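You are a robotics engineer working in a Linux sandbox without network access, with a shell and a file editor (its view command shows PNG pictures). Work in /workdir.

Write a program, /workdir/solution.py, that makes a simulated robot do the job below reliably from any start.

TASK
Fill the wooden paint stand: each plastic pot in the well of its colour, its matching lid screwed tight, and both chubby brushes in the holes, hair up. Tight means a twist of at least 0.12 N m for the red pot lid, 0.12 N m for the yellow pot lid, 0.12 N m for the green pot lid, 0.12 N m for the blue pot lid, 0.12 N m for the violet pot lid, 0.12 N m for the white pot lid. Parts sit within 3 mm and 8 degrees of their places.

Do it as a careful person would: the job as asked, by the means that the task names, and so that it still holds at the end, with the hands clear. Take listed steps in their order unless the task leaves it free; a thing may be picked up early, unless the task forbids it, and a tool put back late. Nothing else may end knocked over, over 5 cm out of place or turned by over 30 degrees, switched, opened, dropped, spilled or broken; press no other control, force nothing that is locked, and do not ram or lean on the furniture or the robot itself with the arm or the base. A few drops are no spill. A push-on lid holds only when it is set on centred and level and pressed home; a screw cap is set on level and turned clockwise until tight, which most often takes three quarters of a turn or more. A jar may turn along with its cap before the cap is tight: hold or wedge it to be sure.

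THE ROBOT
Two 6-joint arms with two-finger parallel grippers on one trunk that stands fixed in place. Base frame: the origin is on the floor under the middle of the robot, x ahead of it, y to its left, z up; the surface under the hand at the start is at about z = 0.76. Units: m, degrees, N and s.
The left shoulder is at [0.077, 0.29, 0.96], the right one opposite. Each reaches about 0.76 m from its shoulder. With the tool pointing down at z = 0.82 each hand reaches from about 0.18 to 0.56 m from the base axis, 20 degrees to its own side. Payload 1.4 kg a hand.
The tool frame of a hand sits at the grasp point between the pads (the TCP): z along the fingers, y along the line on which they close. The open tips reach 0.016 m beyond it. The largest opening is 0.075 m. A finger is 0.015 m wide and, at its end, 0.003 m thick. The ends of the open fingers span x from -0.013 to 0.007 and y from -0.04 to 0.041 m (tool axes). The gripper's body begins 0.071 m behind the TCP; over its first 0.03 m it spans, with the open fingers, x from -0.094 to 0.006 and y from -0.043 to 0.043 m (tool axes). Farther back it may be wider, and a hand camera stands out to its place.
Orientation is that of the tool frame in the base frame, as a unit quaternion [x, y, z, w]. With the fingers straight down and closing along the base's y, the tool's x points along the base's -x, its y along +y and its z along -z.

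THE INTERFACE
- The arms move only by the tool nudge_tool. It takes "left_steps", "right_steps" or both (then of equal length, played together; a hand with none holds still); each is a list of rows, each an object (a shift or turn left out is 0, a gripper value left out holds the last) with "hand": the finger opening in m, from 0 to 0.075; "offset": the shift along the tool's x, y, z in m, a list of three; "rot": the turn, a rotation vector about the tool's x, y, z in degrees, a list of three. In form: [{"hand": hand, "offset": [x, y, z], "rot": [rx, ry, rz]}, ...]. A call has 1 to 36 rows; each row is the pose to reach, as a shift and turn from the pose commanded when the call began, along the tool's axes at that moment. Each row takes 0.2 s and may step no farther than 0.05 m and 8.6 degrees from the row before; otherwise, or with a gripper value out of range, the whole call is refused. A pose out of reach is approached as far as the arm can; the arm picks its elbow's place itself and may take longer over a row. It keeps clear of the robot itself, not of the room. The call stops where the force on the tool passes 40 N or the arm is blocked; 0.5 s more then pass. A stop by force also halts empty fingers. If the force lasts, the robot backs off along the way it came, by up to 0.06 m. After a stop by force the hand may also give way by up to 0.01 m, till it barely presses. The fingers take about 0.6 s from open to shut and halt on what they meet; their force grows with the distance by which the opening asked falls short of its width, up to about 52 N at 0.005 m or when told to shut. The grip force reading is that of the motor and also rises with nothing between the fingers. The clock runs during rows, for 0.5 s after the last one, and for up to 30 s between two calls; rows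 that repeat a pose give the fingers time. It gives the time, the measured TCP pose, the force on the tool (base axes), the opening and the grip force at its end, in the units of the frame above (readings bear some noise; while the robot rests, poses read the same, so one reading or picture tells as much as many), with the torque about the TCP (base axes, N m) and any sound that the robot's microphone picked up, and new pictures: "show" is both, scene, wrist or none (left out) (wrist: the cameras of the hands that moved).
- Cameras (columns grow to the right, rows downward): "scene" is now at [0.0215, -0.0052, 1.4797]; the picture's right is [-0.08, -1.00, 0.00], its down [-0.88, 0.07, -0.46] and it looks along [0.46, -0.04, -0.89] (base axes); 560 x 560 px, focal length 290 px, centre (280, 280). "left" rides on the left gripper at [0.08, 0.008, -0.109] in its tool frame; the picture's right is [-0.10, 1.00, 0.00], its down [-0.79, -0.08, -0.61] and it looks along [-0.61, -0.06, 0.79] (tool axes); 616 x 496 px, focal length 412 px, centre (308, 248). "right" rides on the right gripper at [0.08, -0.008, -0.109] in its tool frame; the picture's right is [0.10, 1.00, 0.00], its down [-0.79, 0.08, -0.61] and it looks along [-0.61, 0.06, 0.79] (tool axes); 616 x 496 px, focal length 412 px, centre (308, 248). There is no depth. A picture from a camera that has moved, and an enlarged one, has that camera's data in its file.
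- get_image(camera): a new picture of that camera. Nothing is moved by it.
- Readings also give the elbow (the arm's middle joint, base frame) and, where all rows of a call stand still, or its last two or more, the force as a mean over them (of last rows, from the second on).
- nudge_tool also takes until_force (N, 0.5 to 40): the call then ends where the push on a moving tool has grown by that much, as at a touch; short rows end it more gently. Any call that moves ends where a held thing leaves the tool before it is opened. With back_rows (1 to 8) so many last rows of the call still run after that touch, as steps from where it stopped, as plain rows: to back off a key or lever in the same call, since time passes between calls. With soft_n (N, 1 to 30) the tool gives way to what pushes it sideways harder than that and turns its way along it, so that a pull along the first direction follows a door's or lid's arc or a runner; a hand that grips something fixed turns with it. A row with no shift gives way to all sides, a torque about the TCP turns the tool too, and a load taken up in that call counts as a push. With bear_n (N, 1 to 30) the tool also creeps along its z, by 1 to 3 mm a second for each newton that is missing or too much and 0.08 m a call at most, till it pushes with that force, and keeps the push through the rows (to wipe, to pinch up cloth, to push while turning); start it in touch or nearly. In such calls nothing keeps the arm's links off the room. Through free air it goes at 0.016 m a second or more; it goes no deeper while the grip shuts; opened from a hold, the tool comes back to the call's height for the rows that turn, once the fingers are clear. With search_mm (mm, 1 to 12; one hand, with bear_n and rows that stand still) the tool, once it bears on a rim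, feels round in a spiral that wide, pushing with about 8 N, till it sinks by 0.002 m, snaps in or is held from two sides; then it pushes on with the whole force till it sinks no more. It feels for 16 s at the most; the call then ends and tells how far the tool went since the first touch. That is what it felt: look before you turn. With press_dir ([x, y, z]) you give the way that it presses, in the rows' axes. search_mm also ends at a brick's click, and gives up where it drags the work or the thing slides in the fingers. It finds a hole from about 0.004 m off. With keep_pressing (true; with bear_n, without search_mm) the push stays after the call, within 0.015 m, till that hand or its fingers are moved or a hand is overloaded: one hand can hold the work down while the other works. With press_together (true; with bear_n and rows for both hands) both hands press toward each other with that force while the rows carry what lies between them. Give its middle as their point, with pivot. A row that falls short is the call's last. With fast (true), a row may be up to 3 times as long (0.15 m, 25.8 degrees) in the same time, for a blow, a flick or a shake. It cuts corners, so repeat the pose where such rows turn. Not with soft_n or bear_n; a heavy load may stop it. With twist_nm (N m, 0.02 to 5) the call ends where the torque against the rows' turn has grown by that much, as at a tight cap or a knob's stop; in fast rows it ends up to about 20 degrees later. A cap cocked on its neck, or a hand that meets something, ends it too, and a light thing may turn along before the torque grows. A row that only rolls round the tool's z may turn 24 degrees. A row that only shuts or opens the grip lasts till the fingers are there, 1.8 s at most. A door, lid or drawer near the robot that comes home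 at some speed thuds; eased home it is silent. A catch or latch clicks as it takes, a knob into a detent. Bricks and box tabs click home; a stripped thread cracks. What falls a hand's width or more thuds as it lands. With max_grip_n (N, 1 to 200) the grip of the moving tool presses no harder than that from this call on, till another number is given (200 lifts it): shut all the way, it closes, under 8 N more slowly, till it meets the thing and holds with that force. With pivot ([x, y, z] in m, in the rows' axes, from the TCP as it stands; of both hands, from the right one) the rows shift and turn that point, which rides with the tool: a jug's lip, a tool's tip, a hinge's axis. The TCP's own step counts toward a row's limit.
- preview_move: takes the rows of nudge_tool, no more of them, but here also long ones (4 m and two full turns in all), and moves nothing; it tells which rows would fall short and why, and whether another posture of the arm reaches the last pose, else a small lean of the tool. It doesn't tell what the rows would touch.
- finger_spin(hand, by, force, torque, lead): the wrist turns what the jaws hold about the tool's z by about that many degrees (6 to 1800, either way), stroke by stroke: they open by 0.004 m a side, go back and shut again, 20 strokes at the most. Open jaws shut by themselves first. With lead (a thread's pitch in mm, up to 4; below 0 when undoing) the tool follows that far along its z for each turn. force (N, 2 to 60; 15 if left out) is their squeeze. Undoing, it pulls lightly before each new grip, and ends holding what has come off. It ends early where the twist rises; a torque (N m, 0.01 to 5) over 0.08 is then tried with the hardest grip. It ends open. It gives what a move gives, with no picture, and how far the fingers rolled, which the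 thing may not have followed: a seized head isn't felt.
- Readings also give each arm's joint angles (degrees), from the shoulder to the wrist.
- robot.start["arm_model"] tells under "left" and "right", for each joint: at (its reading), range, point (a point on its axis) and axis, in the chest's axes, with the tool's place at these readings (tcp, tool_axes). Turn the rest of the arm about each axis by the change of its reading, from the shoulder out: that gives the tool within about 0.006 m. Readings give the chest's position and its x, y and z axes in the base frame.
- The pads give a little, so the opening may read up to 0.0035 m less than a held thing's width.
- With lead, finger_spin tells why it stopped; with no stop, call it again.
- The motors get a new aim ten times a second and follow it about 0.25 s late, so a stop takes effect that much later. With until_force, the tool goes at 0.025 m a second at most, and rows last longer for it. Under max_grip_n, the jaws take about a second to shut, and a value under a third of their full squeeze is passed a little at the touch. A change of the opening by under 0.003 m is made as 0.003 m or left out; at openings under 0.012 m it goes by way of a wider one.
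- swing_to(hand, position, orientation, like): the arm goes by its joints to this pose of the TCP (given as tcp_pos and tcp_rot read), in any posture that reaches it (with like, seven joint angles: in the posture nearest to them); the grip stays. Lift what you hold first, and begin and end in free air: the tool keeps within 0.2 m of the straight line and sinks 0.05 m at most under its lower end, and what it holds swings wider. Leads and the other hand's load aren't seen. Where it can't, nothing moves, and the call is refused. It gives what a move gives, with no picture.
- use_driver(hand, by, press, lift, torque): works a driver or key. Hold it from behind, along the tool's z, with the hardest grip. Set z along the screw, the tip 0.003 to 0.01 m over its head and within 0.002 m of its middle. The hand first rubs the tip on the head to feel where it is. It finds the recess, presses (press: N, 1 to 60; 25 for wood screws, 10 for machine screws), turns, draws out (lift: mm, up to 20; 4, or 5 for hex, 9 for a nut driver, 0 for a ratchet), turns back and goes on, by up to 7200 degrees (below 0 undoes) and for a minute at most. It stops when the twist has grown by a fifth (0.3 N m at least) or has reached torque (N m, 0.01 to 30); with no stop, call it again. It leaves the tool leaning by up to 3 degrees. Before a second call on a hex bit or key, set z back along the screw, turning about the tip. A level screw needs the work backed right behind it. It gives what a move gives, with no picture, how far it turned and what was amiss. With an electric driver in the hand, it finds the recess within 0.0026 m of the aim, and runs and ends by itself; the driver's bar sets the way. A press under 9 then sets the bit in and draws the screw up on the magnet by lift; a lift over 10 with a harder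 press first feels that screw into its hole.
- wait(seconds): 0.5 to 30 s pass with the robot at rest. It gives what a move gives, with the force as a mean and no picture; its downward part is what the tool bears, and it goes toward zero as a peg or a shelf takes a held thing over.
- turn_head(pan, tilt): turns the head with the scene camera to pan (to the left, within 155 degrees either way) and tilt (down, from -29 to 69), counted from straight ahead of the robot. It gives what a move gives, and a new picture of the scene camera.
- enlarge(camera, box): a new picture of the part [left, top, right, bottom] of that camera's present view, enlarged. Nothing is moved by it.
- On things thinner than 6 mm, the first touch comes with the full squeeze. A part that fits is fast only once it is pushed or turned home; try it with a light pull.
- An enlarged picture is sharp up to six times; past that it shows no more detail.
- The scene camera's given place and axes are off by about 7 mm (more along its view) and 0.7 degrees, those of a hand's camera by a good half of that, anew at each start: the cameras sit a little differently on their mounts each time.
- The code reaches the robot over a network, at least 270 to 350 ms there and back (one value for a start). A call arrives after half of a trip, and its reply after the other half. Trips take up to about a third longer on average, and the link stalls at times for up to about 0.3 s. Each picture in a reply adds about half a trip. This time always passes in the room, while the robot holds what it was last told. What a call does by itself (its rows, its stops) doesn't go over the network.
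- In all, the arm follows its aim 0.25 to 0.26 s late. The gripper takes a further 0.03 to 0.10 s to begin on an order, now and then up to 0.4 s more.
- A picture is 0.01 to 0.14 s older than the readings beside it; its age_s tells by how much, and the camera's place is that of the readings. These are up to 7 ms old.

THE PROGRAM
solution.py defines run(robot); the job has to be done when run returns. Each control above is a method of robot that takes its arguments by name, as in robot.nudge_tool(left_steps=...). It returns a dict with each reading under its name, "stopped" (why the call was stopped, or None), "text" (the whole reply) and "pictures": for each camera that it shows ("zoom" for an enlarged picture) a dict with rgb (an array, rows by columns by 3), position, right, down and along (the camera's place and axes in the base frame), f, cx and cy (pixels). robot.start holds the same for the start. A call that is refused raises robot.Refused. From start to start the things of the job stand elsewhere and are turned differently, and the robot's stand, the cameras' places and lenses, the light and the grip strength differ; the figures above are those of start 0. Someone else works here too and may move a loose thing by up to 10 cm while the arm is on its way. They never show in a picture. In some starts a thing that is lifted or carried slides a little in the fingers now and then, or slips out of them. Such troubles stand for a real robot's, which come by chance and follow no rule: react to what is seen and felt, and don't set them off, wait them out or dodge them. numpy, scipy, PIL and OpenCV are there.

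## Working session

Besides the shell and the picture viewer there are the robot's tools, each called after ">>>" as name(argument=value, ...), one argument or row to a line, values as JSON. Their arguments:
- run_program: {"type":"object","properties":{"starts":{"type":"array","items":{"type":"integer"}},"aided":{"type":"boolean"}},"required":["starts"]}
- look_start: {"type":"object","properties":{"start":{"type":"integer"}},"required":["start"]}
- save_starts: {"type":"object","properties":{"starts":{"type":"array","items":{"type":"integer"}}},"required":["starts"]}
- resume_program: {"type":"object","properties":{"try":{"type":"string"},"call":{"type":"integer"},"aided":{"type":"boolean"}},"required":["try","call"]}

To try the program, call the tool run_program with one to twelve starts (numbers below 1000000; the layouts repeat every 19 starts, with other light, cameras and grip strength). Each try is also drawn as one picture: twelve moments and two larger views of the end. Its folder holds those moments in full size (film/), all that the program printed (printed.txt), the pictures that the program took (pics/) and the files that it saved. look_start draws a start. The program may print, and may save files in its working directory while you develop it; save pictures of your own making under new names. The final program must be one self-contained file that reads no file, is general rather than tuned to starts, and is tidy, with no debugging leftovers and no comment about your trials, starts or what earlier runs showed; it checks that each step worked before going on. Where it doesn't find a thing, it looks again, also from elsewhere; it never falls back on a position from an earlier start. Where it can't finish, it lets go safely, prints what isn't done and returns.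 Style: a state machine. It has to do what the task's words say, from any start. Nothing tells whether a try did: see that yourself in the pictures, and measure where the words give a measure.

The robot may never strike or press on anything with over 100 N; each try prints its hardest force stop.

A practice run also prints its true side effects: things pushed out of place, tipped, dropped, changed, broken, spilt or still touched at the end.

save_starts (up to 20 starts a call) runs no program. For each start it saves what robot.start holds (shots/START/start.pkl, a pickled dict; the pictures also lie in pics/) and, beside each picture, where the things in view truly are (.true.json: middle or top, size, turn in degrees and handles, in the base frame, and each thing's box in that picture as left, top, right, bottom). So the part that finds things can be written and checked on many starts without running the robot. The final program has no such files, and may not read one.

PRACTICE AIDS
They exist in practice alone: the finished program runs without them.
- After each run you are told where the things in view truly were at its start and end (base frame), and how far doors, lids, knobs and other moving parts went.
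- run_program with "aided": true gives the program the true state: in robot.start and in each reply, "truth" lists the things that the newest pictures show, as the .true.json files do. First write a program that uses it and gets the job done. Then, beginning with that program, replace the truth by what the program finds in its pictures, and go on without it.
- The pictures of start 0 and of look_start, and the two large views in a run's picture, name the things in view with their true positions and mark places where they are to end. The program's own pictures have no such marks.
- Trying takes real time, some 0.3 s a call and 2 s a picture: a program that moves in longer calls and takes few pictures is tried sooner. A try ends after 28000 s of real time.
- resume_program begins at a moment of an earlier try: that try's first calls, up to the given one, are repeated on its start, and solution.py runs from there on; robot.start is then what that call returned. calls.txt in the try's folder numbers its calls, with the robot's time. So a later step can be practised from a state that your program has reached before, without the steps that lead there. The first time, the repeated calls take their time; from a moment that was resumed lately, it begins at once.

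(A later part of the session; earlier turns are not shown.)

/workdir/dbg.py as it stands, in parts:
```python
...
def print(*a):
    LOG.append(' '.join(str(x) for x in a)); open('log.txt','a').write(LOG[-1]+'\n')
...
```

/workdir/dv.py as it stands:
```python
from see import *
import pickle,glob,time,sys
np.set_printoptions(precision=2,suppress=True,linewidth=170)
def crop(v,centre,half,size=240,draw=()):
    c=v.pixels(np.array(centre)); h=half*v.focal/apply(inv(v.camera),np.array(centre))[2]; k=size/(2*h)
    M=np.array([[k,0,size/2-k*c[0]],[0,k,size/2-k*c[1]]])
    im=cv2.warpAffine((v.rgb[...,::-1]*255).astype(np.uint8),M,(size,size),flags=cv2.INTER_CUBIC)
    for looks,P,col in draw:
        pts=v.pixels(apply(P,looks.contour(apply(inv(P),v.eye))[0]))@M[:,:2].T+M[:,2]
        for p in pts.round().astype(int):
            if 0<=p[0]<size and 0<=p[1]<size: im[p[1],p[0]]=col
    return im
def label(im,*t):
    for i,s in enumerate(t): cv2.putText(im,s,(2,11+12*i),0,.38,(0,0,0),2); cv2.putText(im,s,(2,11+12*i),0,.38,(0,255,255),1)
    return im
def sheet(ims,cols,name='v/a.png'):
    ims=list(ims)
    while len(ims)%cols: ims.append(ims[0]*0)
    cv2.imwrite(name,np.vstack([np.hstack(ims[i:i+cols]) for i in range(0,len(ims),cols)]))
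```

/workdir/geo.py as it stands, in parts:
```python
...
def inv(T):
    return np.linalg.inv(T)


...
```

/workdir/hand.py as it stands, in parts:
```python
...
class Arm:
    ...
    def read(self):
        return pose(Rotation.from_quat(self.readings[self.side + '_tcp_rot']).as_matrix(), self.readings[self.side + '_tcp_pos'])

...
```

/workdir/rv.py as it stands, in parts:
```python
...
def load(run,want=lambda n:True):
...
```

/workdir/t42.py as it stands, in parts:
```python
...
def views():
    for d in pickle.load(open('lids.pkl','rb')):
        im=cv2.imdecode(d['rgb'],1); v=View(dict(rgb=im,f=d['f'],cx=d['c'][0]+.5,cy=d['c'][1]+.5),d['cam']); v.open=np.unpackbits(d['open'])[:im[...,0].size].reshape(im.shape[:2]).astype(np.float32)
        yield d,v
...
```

```bash
cd /workdir && cat > t85.py <<'EOF'
from dv import *
import re
ims=[]
for r in '184 186 188 189 191 195'.split():
    d='runs/065_start'+r
    log=open(d+'/log.txt').read().split('\n')
    for i,l in enumerate(log):
        if l.startswith('trouble') and 'brush' in l and 'not found' not in l:
            j=max(k for k in range(i) if re.match(r'#\d+ ',log[k])); n=int(re.match(r'#(\d+)',log[j])[1])
            D=pickle.load(open(glob.glob(d+'/state_%04d_%s.pkl'%(n,log[j].split()[1]))[0],'rb')); st=D['table']['stand']
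            k,c,p=D['table']['things'][D['task']]
            if p is not None: q=inv(st)@p; print(r,n,(p[:3,3]*1e3).round(),'rel',(q[:3,3]*1e3).round(),'axis',q[:3,2],l[9:40])
    V=pickle.load(open(d+'/views.pkl','rb')); 
    n=max(int(m[1]) for l in log if (m:=re.match(r'#(\d+) survey',l))); k=min(k for k in V if k>n)
    im=cv2.imdecode(V[k][4],1); s=520/im.shape[1]; im=cv2.resize(im,None,fx=s,fy=s); o=np.zeros((420,520,3),np.uint8); o[:im.shape[0]]=im[:420]; ims.append(label(o,r))
sheet(ims,3)
EOF
python3 t85.py
```

```text
184 1733 [450.  34. 774.] rel [  9. 133. -14.] axis [-0.06  0.99 -0.12] the chubby brush is not seen wh
184 1754 [816. -86. 774.] rel [376.  13. -14.] axis [ 0.23  0.97 -0.01] no hand can get at the chubby b
184 1765 [856. -72. 774.] rel [416.  28. -14.] axis [-0.81 -0.58  0.01] no hand can get at the chubby b
184 1912 [446.  22. 769.] rel [  6. 121. -19.] axis [-0.26  0.96 -0.07] no hand can get at the chubby b
184 1937 [452.  31. 768.] rel [ 11. 130. -20.] axis [-0.36  0.93 -0.06] the chubby brush is not seen wh
184 1950 [ 540. -224.  766.] rel [  99. -124.  -22.] axis [ 0.92 -0.39 -0.01] no hand can get at the chubby b
186 1311 [792. -76. 767.] rel [370. -30. -21.] axis [0.46 0.88 0.03] no hand can get at the chubby b
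186 1322 [796.  -6. 766.] rel [376.  40. -22.] axis [ 0.41 -0.91  0.  ] no hand can get at the chubby b
186 1405 [632.  97. 767.] rel [212. 145. -21.] axis [-0.19  0.98  0.03] the chubby brush is not seen wh
186 1438 [459.  72. 768.] rel [ 39. 121. -20.] axis [ 1.   -0.05 -0.06] no hand can get at the chubby b
186 1491 [791. -76. 767.] rel [370. -30. -21.] axis [0.47 0.88 0.03] no hand can get at the chubby b
186 1502 [797.  -6. 766.] rel [376.  39. -22.] axis [ 0.41 -0.91 -0.  ] no hand can get at the chubby b
186 1523 [626. 111. 770.] rel [206. 158. -18.] axis [-0.25  0.96  0.1 ] the left hand, 0 mm open, does 
186 1562 [631.  93. 768.] rel [211. 140. -20.] axis [-0.2   0.98  0.04] the chubby brush is not seen wh
188 1733 [ 204. -430.  775.] rel [-203. -436.  -13.] axis [ 0.01  1.   -0.03] the chubby brush is not seen wh
188 1745 [201. 439. 774.] rel [-202.  433.  -14.] axis [ 0. -1. -0.] the chubby brush is not seen wh
188 1765 [783.  50. 766.] rel [379.  41. -22.] axis [ 0.36 -0.93  0.01] no hand can get at the chubby b
188 1776 [775.   1. 775.] rel [370.  -8. -13.] axis [ 0.32 -0.95  0.02] no hand can get at the chubby b
188 1818 [ 204. -429.  774.] rel [-203. -435.  -14.] axis [ 0.01  1.   -0.01] the right hand, 0 mm open, does
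188 1839 [ 204. -429.  774.] rel [-203. -435.  -14.] axis [ 0.01  1.   -0.01] the chubby brush is not seen wh
188 1859 [201. 439. 774.] rel [-202.  433.  -14.] axis [ 0.   -1.   -0.01] the chubby brush is not seen wh
188 1879 [783.  50. 774.] rel [378.  41. -14.] axis [ 0.2  -0.98 -0.01] no hand can get at the chubby b
189 1465 [877. -36. 774.] rel [374.  15. -14.] axis [0.24 0.97 0.01] no hand can get at the chubby b
189 1667 [877. -36. 774.] rel [374.  14. -14.] axis [0.24 0.97 0.01] no hand can get at the chubby b
189 1717 [879.  -8. 775.] rel [376.  42. -13.] axis [ 0.22 -0.98 -0.02] no hand can get at the chubby b
191 1251 [841. -80. 774.] rel [375.  14. -14.] axis [0.23 0.97 0.01] no hand can get at the chubby b
191 1262 [ 591. -228.  768.] rel [ 124. -135.  -20.] axis [ 0.92 -0.38 -0.06] the chubby brush is not seen wh
191 1281 [ 595. -230.  767.] rel [ 128. -136.  -21.] axis [ 0.93 -0.38 -0.03] no hand can get at the chubby b
191 1332 [ 591. -228.  769.] rel [ 124. -135.  -19.] axis [ 0.92 -0.38 -0.06] the chubby brush is not seen wh
191 1351 [842. -80. 774.] rel [375.  14. -14.] axis [0.23 0.97 0.  ] no hand can get at the chubby b
195 1452 [ 456. -210.  766.] rel [  86. -107.  -22.] axis [ 0.73 -0.68  0.01] no hand can get at the chubby b
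195 1463 [744. -86. 774.] rel [376.  13. -14.] axis [ 0.22  0.98 -0.01] the chubby brush is not seen wh
195 1512 [ 383. -234.  767.] rel [  13. -129.  -21.] axis [ 1.    0.01 -0.01] no hand can get at the chubby b
195 1552 [ 192. -519.  768.] rel [-182. -411.  -20.] axis [ 0.02  1.   -0.07] the chubby brush is not seen wh
195 1604 [ 456. -210.  766.] rel [  86. -107.  -22.] axis [ 0.73 -0.68  0.01] no hand can get at the chubby b
195 1615 [744. -86. 774.] rel [376.  13. -14.] axis [ 0.22  0.98 -0.01] the chubby brush is not seen wh
195 1658 [ 516. -199.  767.] rel [146. -96. -21.] axis [ 1.    0.03 -0.02] no hand can get at the chubby b
195 1699 [ 192. -518.  768.] rel [-182. -411.  -20.] axis [ 0.02  1.   -0.07] the chubby brush is not seen wh
```

View /workdir/v/a.png

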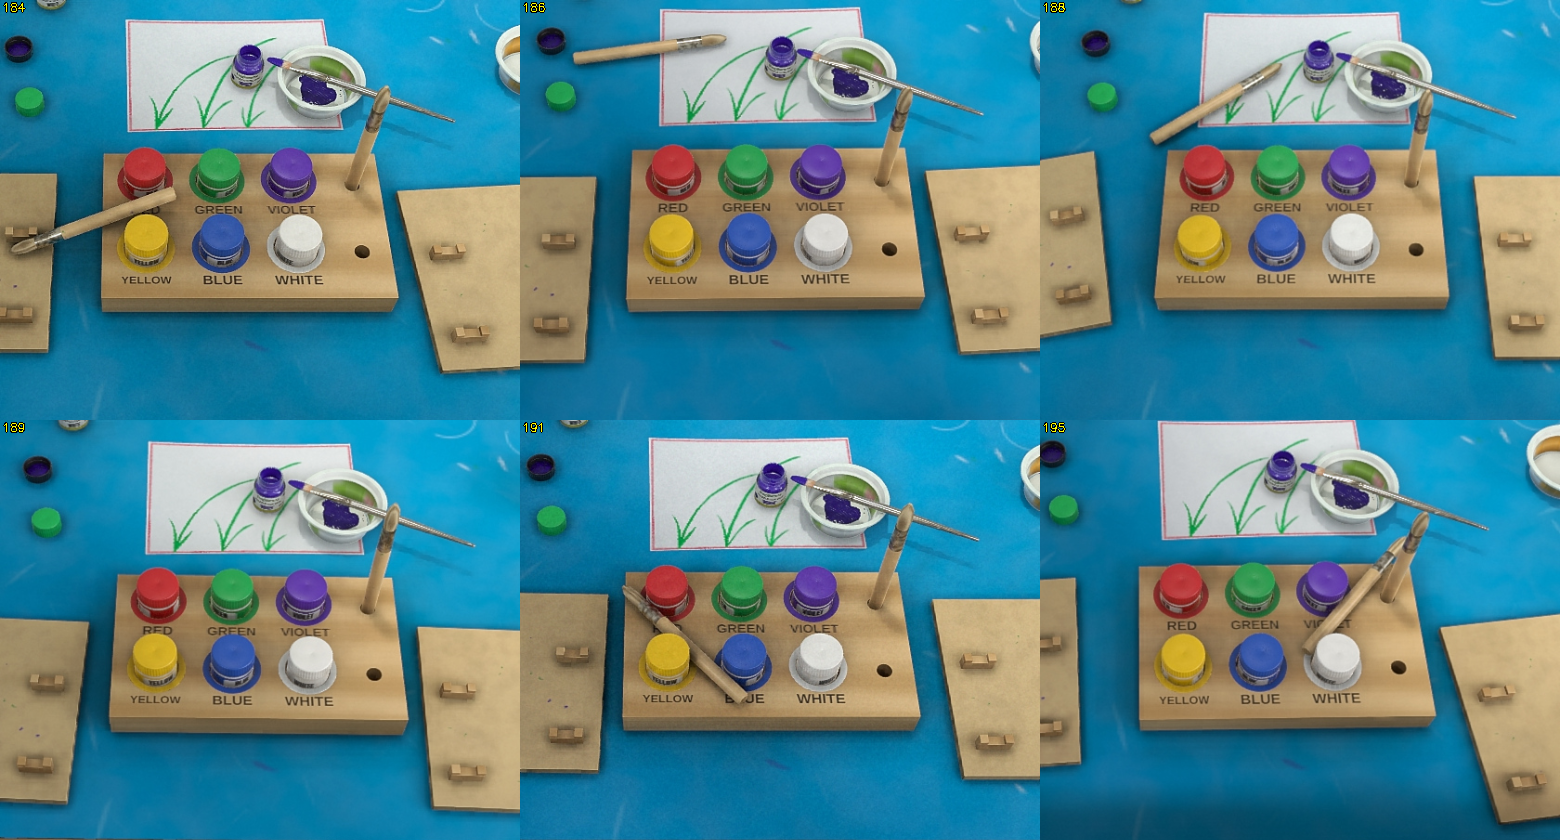

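```bash
cd /workdir && grep -n "^def seeds" -A32 see.py; grep -n "^def find_at" -A16 see.py; grep -n "^def match_brush" -A32 see.py; grep -n "^def best_fit" -A22 see.py; grep -n "^class View" -A66 see.py; grep -n "^def askew" -A5 see.py; cat rv.py
```

```text
396:def seeds(view, thing, low, high):
397-    """Where the thing may be in a level rectangle: the middles of patches of its colour, or of its ferrule."""
398-    paint, width, count = ('metal', 0.012, 20) if thing.kind == 'brush' else (thing.colour, 0.03, 5)
399-    cell = 0.002
400-    grid = np.stack(np.meshgrid(np.arange(low[0], high[0], cell), np.arange(low[1], high[1], cell), [0.785]), -1)[:, :, 0]
401-    pixels = view.pixels(grid)
402-    found = view.sample(view.like(paint) * view.open, pixels)
403-    strength = np.subtract(*(cv2.GaussianBlur(found, (0, 0), k * width / cell) for k in (0.3, 0.9)))
404-    peaks = (strength == maximum_filter(strength, int(1.2 * width / cell))) & (strength > 0.08)
405-    return grid[peaks][np.argsort(-strength[peaks])[:count]]
406-
407-
408-def resting(view, thing, places, floor):
409-    """Poses, moved along the line of sight till the thing rests on a floor."""
410-    depth = places[..., 2, 3] - apply(places, thing.outline())[..., 2].min(-1)
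411-    return pose(places[..., :3, :3], view.at_height(places[..., :3, 3], floor + depth))
412-
413-
414-def askew(places):
415-    """Degrees from standing or lying."""
416-    return np.abs((angle(places[..., :3, 2], Z) + 45) % 90 - 45)
417-
418-
419-def find_on(views, thing, points, floor, known=None):
420-    """The pose and merit of a thing that rests on a floor near some points of the first view, or as it is known to."""
421-    view = views[0]
422-    if thing.kind == 'brush':
423-        nudges = shift(np.array([(0, y, z - FERRULE) for y in (-0.002, 0, 0.002) for z in (-0.004, 0, 0.004)]))
424-        lying = spin(np.arange(0, 360, 2.0)[:, None]) @ spin(90.0, Y) @ nudges
425-        places = (shift(view.at_height(np.array(points), floor + thing.radius))[:, None, None] @ lying).reshape(-1, 4, 4)
426-        merits, turns = match_brush(view, places), [1.5, 1.5, 10]
427-    else:
428-        axes = directions([0, 14, 27], 14) if thing.kind == 'lid' else directions([0, 20, 90, 160, 180], 15)
453:def find_at(view, thing, seed, floor_under, known=None):
454-    """The pose and merit of a thing that rests near a point of a view from above."""
455-    place, merit = find_on([view], thing, [seed], floor_under(view, thing, shift(seed)), known)
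456-    if place is None:
457-        return None, 0
458-    floor = floor_under(view, thing, place)
459-    return seat(view, thing, place, floor), merit * ramp(abs(Thing(thing.kind, None, place).bottom() - floor), 0.03, 0.012)
460-
461-
462-def find_standing(view, thing):
463-    """The exact pose of a thing that stands on the table; several starts keep a label's stripes from passing for its rims."""
464-    place = resting(view, thing, shift(thing.pose[:3, 3]), TABLE)
465-    guesses = shift(np.linspace(-0.006, 0.006, 9)[:, None] * unit((place[:3, 3] - view.eye) * [1, 1, 0])) @ place
466-    fits = [fit([view], looks_of(thing), guess, spread([0.02, 0.02, 0.0015], 0.1), reach=0.001) for guess in guesses]
467-    return max(fits, key=lambda entry: entry[1])[0]
468-
469-
310:def match_brush(view, places):
311-    """For each pose: how well a wooden handle with a metal ferrule stands out there."""
312-    spine = apply(places, np.r_[-0.075, np.linspace(-0.072, 0.024, 13), np.linspace(0.032, 0.05, 4)][:, None] * Z)
313-    side = unit(np.cross(places[:, None, :3, 2], spine - view.eye))
314-    side[:, 0] = places[:, :3, 2]
315-
316-    def at(image, offset):
317-        return view.sample(image, view.pixels(spine + offset * side))
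318-
319-    flanks = [contrast(at(view.rgb, 0.003 * sign), at(view.rgb, 0.008 * sign)) for sign in (1, -1)]
320-    flanks[0][:, 0] = 1
321-    seen = at(view.open, 0)
322-
323-    def stands_out(paint, part, least):
324-        gains = (at(view.like(paint), 0) * np.minimum(*flanks) - 0.3) * seen
325-        return 0.3 + gains[:, part].sum(1) / np.maximum(seen[:, part].sum(1), least)
326-
327-    return np.sqrt(np.maximum(stands_out('wood', slice(14), 5) * stands_out('metal', slice(14, 18), 2), 0))
328-
329-
330-def agreement(view, thing, places):
331-    """For each pose: how well the thing's paints agree with a view."""
332-    if thing.kind == 'brush':
333-        return match_brush(view, places)
334-    return np.hstack([match_round(view, looks_of(thing), place[:3, 3], place[None, :3, 2], 0.002)[1] for place in places])
335-
336-
337-def close_fit(views, thing, guess, leeway, **options):
338-    """A thing's pose close to a guess, and its merit by edges and paints."""
339-    place, support, _ = fit(views, looks_of(thing), guess, leeway, **options)
340-    return place, (support + np.mean([agreement(view, thing, place[None]) for view in views])) / 2
341-
342-
343:def best_fit(views, thing, places, merits, odds, leeway, axes=np.eye(3), count=4):
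344-    """Fits the most promising of some poses; gives the best pose and its merit.
345-
346-    A pose ranks higher the more of the pictures it explains and the better its odds are.
347-    """
348-    radius, low, high = SIZES[thing.kind]
349-
350-    def rank(places, merits, views):
351-        slants = np.radians([angle(places[..., :3, 2], view.eye - places[..., :3, 3]) for view in views])
352-        areas = np.pi * radius * np.abs(np.cos(slants)) + 2 * (high - low) * np.sin(slants)
353-        return (merits + odds(places) - 0.2) * areas.mean(0) ** 0.5
354-
355-    found, ranks = [], rank(places, merits, views[:1])
356-    while len(found) < count and ranks.max() > 0:
357-        guess = places[ranks.argmax()]
358-        ranks[(angle(places[:, :3, 2], guess[:3, 2]) < 12) & (norm(places[:, :3, 3] - guess[:3, 3]) < 0.005)] = 0
359-        if len(views) > 1:
360-            depths = np.linspace(-0.015, 0.015, 11)
361-            deeper = shift(depths[:, None] * unit(guess[:3, 3] - views[0].eye)) @ guess
362-            guess = deeper[(agreement(views[1], thing, deeper) - 5 * np.abs(depths)).argmax()]
363-        found.append(close_fit(views, thing, guess, leeway, axes=axes))
364-    return max(found, key=lambda entry: rank(*entry, views), default=(None, 0))
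365-
9:class View:
10-    """A picture with its camera's true pose."""
11-
12-    def __init__(self, picture, camera, in_front=(), gains=1):
13-        self.rgb = picture['rgb'] * np.float32(gains / 255)
14-        self.camera, self.focal = camera, picture['f']
15-        self.centre = np.array([picture['cx'], picture['cy']]) - 0.5
16-        self.hsv = cv2.split(cv2.cvtColor(cv2.GaussianBlur(self.rgb, (0, 0), 0.8), cv2.COLOR_RGB2HSV))
17-        self.maps = {}
18-        self.open = np.zeros(self.rgb.shape[:2], np.float32)
19-        self.open[2:-2, 2:-2] = 1
20-        self.hide(in_front)
21-
22-    def hide(self, parts):
23-        for corners in parts:
24-            cv2.fillConvexPoly(self.open, cv2.convexHull(self.pixels(corners).round().astype(np.int32)), 0)
25-
26-    def behind(self, things):
27-        """A copy without what some things hide."""
28-        view = copy(self)
29-        view.open = self.open.copy()
30-        view.hide(apply(thing.pose, thing.outline() * 1.12) for thing in things)
31-        return view
32-
33-    def of(self, thing, others):
34-        """A copy without what is hidden by those of the others that are nearer than a thing."""
35-        away = norm((thing.pose - self.camera)[:2, 3])
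36-        return self.behind(other for other in others if norm((other.pose - self.camera)[:2, 3]) < away)
37-
38-    @property
39-    def eye(self):
40-        return self.camera[:3, 3]
41-
42-    def pixels(self, points):
43-        p = apply(inv(self.camera), points)
44-        return p[..., :2] / np.maximum(p[..., 2:], 0.005) * self.focal + self.centre
45-
46-    def rays(self, pixels):
47-        flat = (pixels - self.centre) / self.focal
48-        return np.concatenate([flat, np.ones_like(flat[..., :1])], -1) @ self.camera[:3, :3].T
49-
50-    def scale(self, point):
51-        """Pixels to a metre at a point."""
52-        return self.focal / max(apply(inv(self.camera), point)[2], 0.02)
53-
54-    def at_height(self, points, height):
55-        """The points, moved along their lines of sight to a height."""
56-        return self.eye + (points - self.eye) * ((height - self.eye[2]) / (points[..., 2] - self.eye[2]))[..., None]
57-
58-    def sample(self, image, pixels):
59-        pixels = pixels.astype(np.float32)
60-        return cv2.remap(image, pixels[..., 0], pixels[..., 1], cv2.INTER_LINEAR)
61-
62-    def like(self, paint):
63-        """For each pixel, 0 to 1: how much it looks like a paint, or like two joined by |, mostly the first."""
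64-        if paint not in self.maps:
65-            hue, saturation, value = self.hsv
66-
67-            def near(middle, inner, outer):
68-                return ramp(np.abs((hue - middle + 180) % 360 - 180), outer, inner)
69-
70-            if '|' in paint:
71-                mostly, partly = paint.split('|')
72-                found = np.maximum(self.like(mostly), 0.8 * self.like(partly))
73-            elif paint == 'white':
74-                found = ramp(saturation - 0.15 * near(196, 14, 24), 0.32, 0.17) * ramp(value, 0.18, 0.3)
75-            elif paint == 'metal':
414:def askew(places):
415-    """Degrees from standing or lying."""
416-    return np.abs((angle(places[..., :3, 2], Z) + 45) % 90 - 45)
417-
418-
419-def find_on(views, thing, points, floor, known=None):
# rv.py RUN n n n ... : show logged views with the last fit drawn
from dv import *
def load(run,want=lambda n:True):
    V={}
    for n,(cam,f,c,op,im,fits) in pickle.load(open(f'runs/{run}'+'/views.pkl','rb')).items():
        if not want(n): continue
        v=View(dict(rgb=cv2.imdecode(im,1)[...,::-1],f=f,cx=c[0]+.5,cy=c[1]+.5),cam); v.open=(cv2.imdecode(op,0)>0).astype(np.float32); v.fits=fits; V[n]=v
    for c in pickle.load(open(f'runs/{run}'+'/cases.pkl','rb')):
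        for n in c[1]:
            if c[5][0] is not None and n in V: V[n].fits.append((c[3][:2],c[5][0],c[5][1]))
    return V
def show(v,fits=None,w=420,text=''):
    im=(v.rgb[...,::-1]*255).astype(np.uint8).copy(); k=w/im.shape[1]; im=cv2.resize(im,None,fx=k,fy=k,interpolation=cv2.INTER_AREA)
    op=cv2.resize(v.open,im.shape[1::-1]); im[(op>0.05)&(op<.95)]=(0,255,0)
    for of,P,s in (v.fits[-1:] if fits is None else fits):
        looks=StandLooks() if of=='stand' else looks_of(Thing(*of,None))
        for p in ((v.pixels(apply(P,looks.contour(apply(inv(P),v.eye))[0]))+.5)*k-.5).round().astype(int):
            if 0<=p[0]<im.shape[1] and 0<=p[1]<im.shape[0]: im[p[1]:p[1]+2,p[0]:p[0]+2]=(0,255,255)
        text+=' %.2f'%s
    out=np.zeros((int(w*496/616)+1,w,3),np.uint8) if v.rgb.shape[0]!=v.rgb.shape[1] else np.zeros((w,w,3),np.uint8); out[:im.shape[0]]=im[:out.shape[0]]
    return label(out,text)
if __name__=='__main__':
    rs=[tuple(map(int,(a+'-'+a).split('-')[:2])) for a in sys.argv[2:]]
    V=load(sys.argv[1],lambda n:any(lo<=n<=hi for lo,hi in rs)); ns=[]
    for a in sys.argv[2:]:
        lo,hi=map(int,(a+'-'+a).split('-')[:2]); ns+=[n for n in V if lo<=n<=hi]
    w=420 if len(ns)<=9 else 320
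    ims=[show(V[n],w=w,text=str(n)) for n in ns]; h=max(i.shape[0] for i in ims)
    sheet([np.pad(i,((0,h-i.shape[0]),(0,0),(0,0))) for i in ims],min(len(ims),3 if len(ns)<=9 else 4))
```

```bash
cd /workdir && ls && wc -l geo.py plan.py hand.py see.py job.py solution.py && cat final.sh && cat ed.py && diff solution.py old/v16/solution.py && echo same
```

```text
a.txt
b.txt
brush.pkl
build.sh
cal.pkl
d1.txt
d2.txt
dbg.py
dry.py
dry2.py
dry3.py
ds.py
dv.py
e1.py
e12.py
e13.py
e14.py
e2.py
e3.py
e4.py
e5.py
e6.py
e7.py
ed.py
ed1.py
ed2.py
ed3.py
ed4.py
ed5.py
ed6.py
ed7.py
endsheet.py
exp.py
final.sh
geo.py
hand.py
job.py
kin.py
lib.py
lids.pkl
m1.py
m2.py
m3.py
m4.py
m5.py
m6.py
mk.sh
o1.txt
o2.txt
o23.pkl
off.py
old
pics
picsheet.py
plan.py
pots.pkl
refs.pkl
runs
rv.py
see.py
sheet.py
shots
solution.py
start0
t1.py
t10.py
t11.py
t12.py
t13.py
t14.py
t15.py
t16.py
t17.py
t18.py
t19.py
t2.py
t20.py
t21.py
t22.py
t23.py
t24.py
t25.py
t26.py
t27.py
t28.py
t29.py
t3.py
t30.py
t31.py
t32.py
t33.py
t34.py
t35.py
t36.py
t37.py
t38.py
t39.py
t4.py
t40.py
t41.py
t42.py
t43.py
t44.py
t45.py
t46.py
t47.py
t48.py
t49.py
t5.py
t50.py
t51.py
t52.py
t53.py
t54.py
t55.py
t56.py
t57.py
t58.py
t59.py
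t6.py
t60.py
t61.py
t62.py
t63.py
t64.py
t65.py
t66.py
t67.py
t68.py
t69.py
t7.py
t70.py
t71.py
t72.py
t73.py
t74.py
t75.py
t76.py
t77.py
t78.py
t79.py
t8.py
t80.py
t81.py
t82.py
t83.py
t84.py
t85.py
t9.py
v
vis.py
x1.py
x2.py
x3.py
x4.py
x5.py
x6.py
x7.py
x8.py
x9.py
   224 geo.py
   196 plan.py
   244 hand.py
   522 see.py
   896 job.py
  2082 solution.py
  4164 total
#!/bin/bash
./build.sh geo.py plan.py hand.py see.py job.py
python3 - <<'PY'
import re,ast
s=open('solution.py').read()
s=re.sub(r'\n+(# -{20,} )',r'\n\n\n\1',s).replace('Rotation\n\n\n# ---','Rotation\n\n# ---')
ast.parse(s); open('solution.py','w').write(s)
PY
class Ed:
    def __init__(s,f): s.f=f; s.s=open(f).read()
    def __enter__(s): return s
    def __call__(s,a,b):
        assert s.s.count(a)==1,(s.f,s.s.count(a),a)
        s.s=s.s.replace(a,b)
    def between(s,a,b,new):
        i=s.s.index(a); j=s.s.index(b,i); s.s=s.s[:i]+new+s.s[j:]
    def __exit__(s,*e):
        if e[0] is None: open(s.f,'w').write(s.s)
same
```

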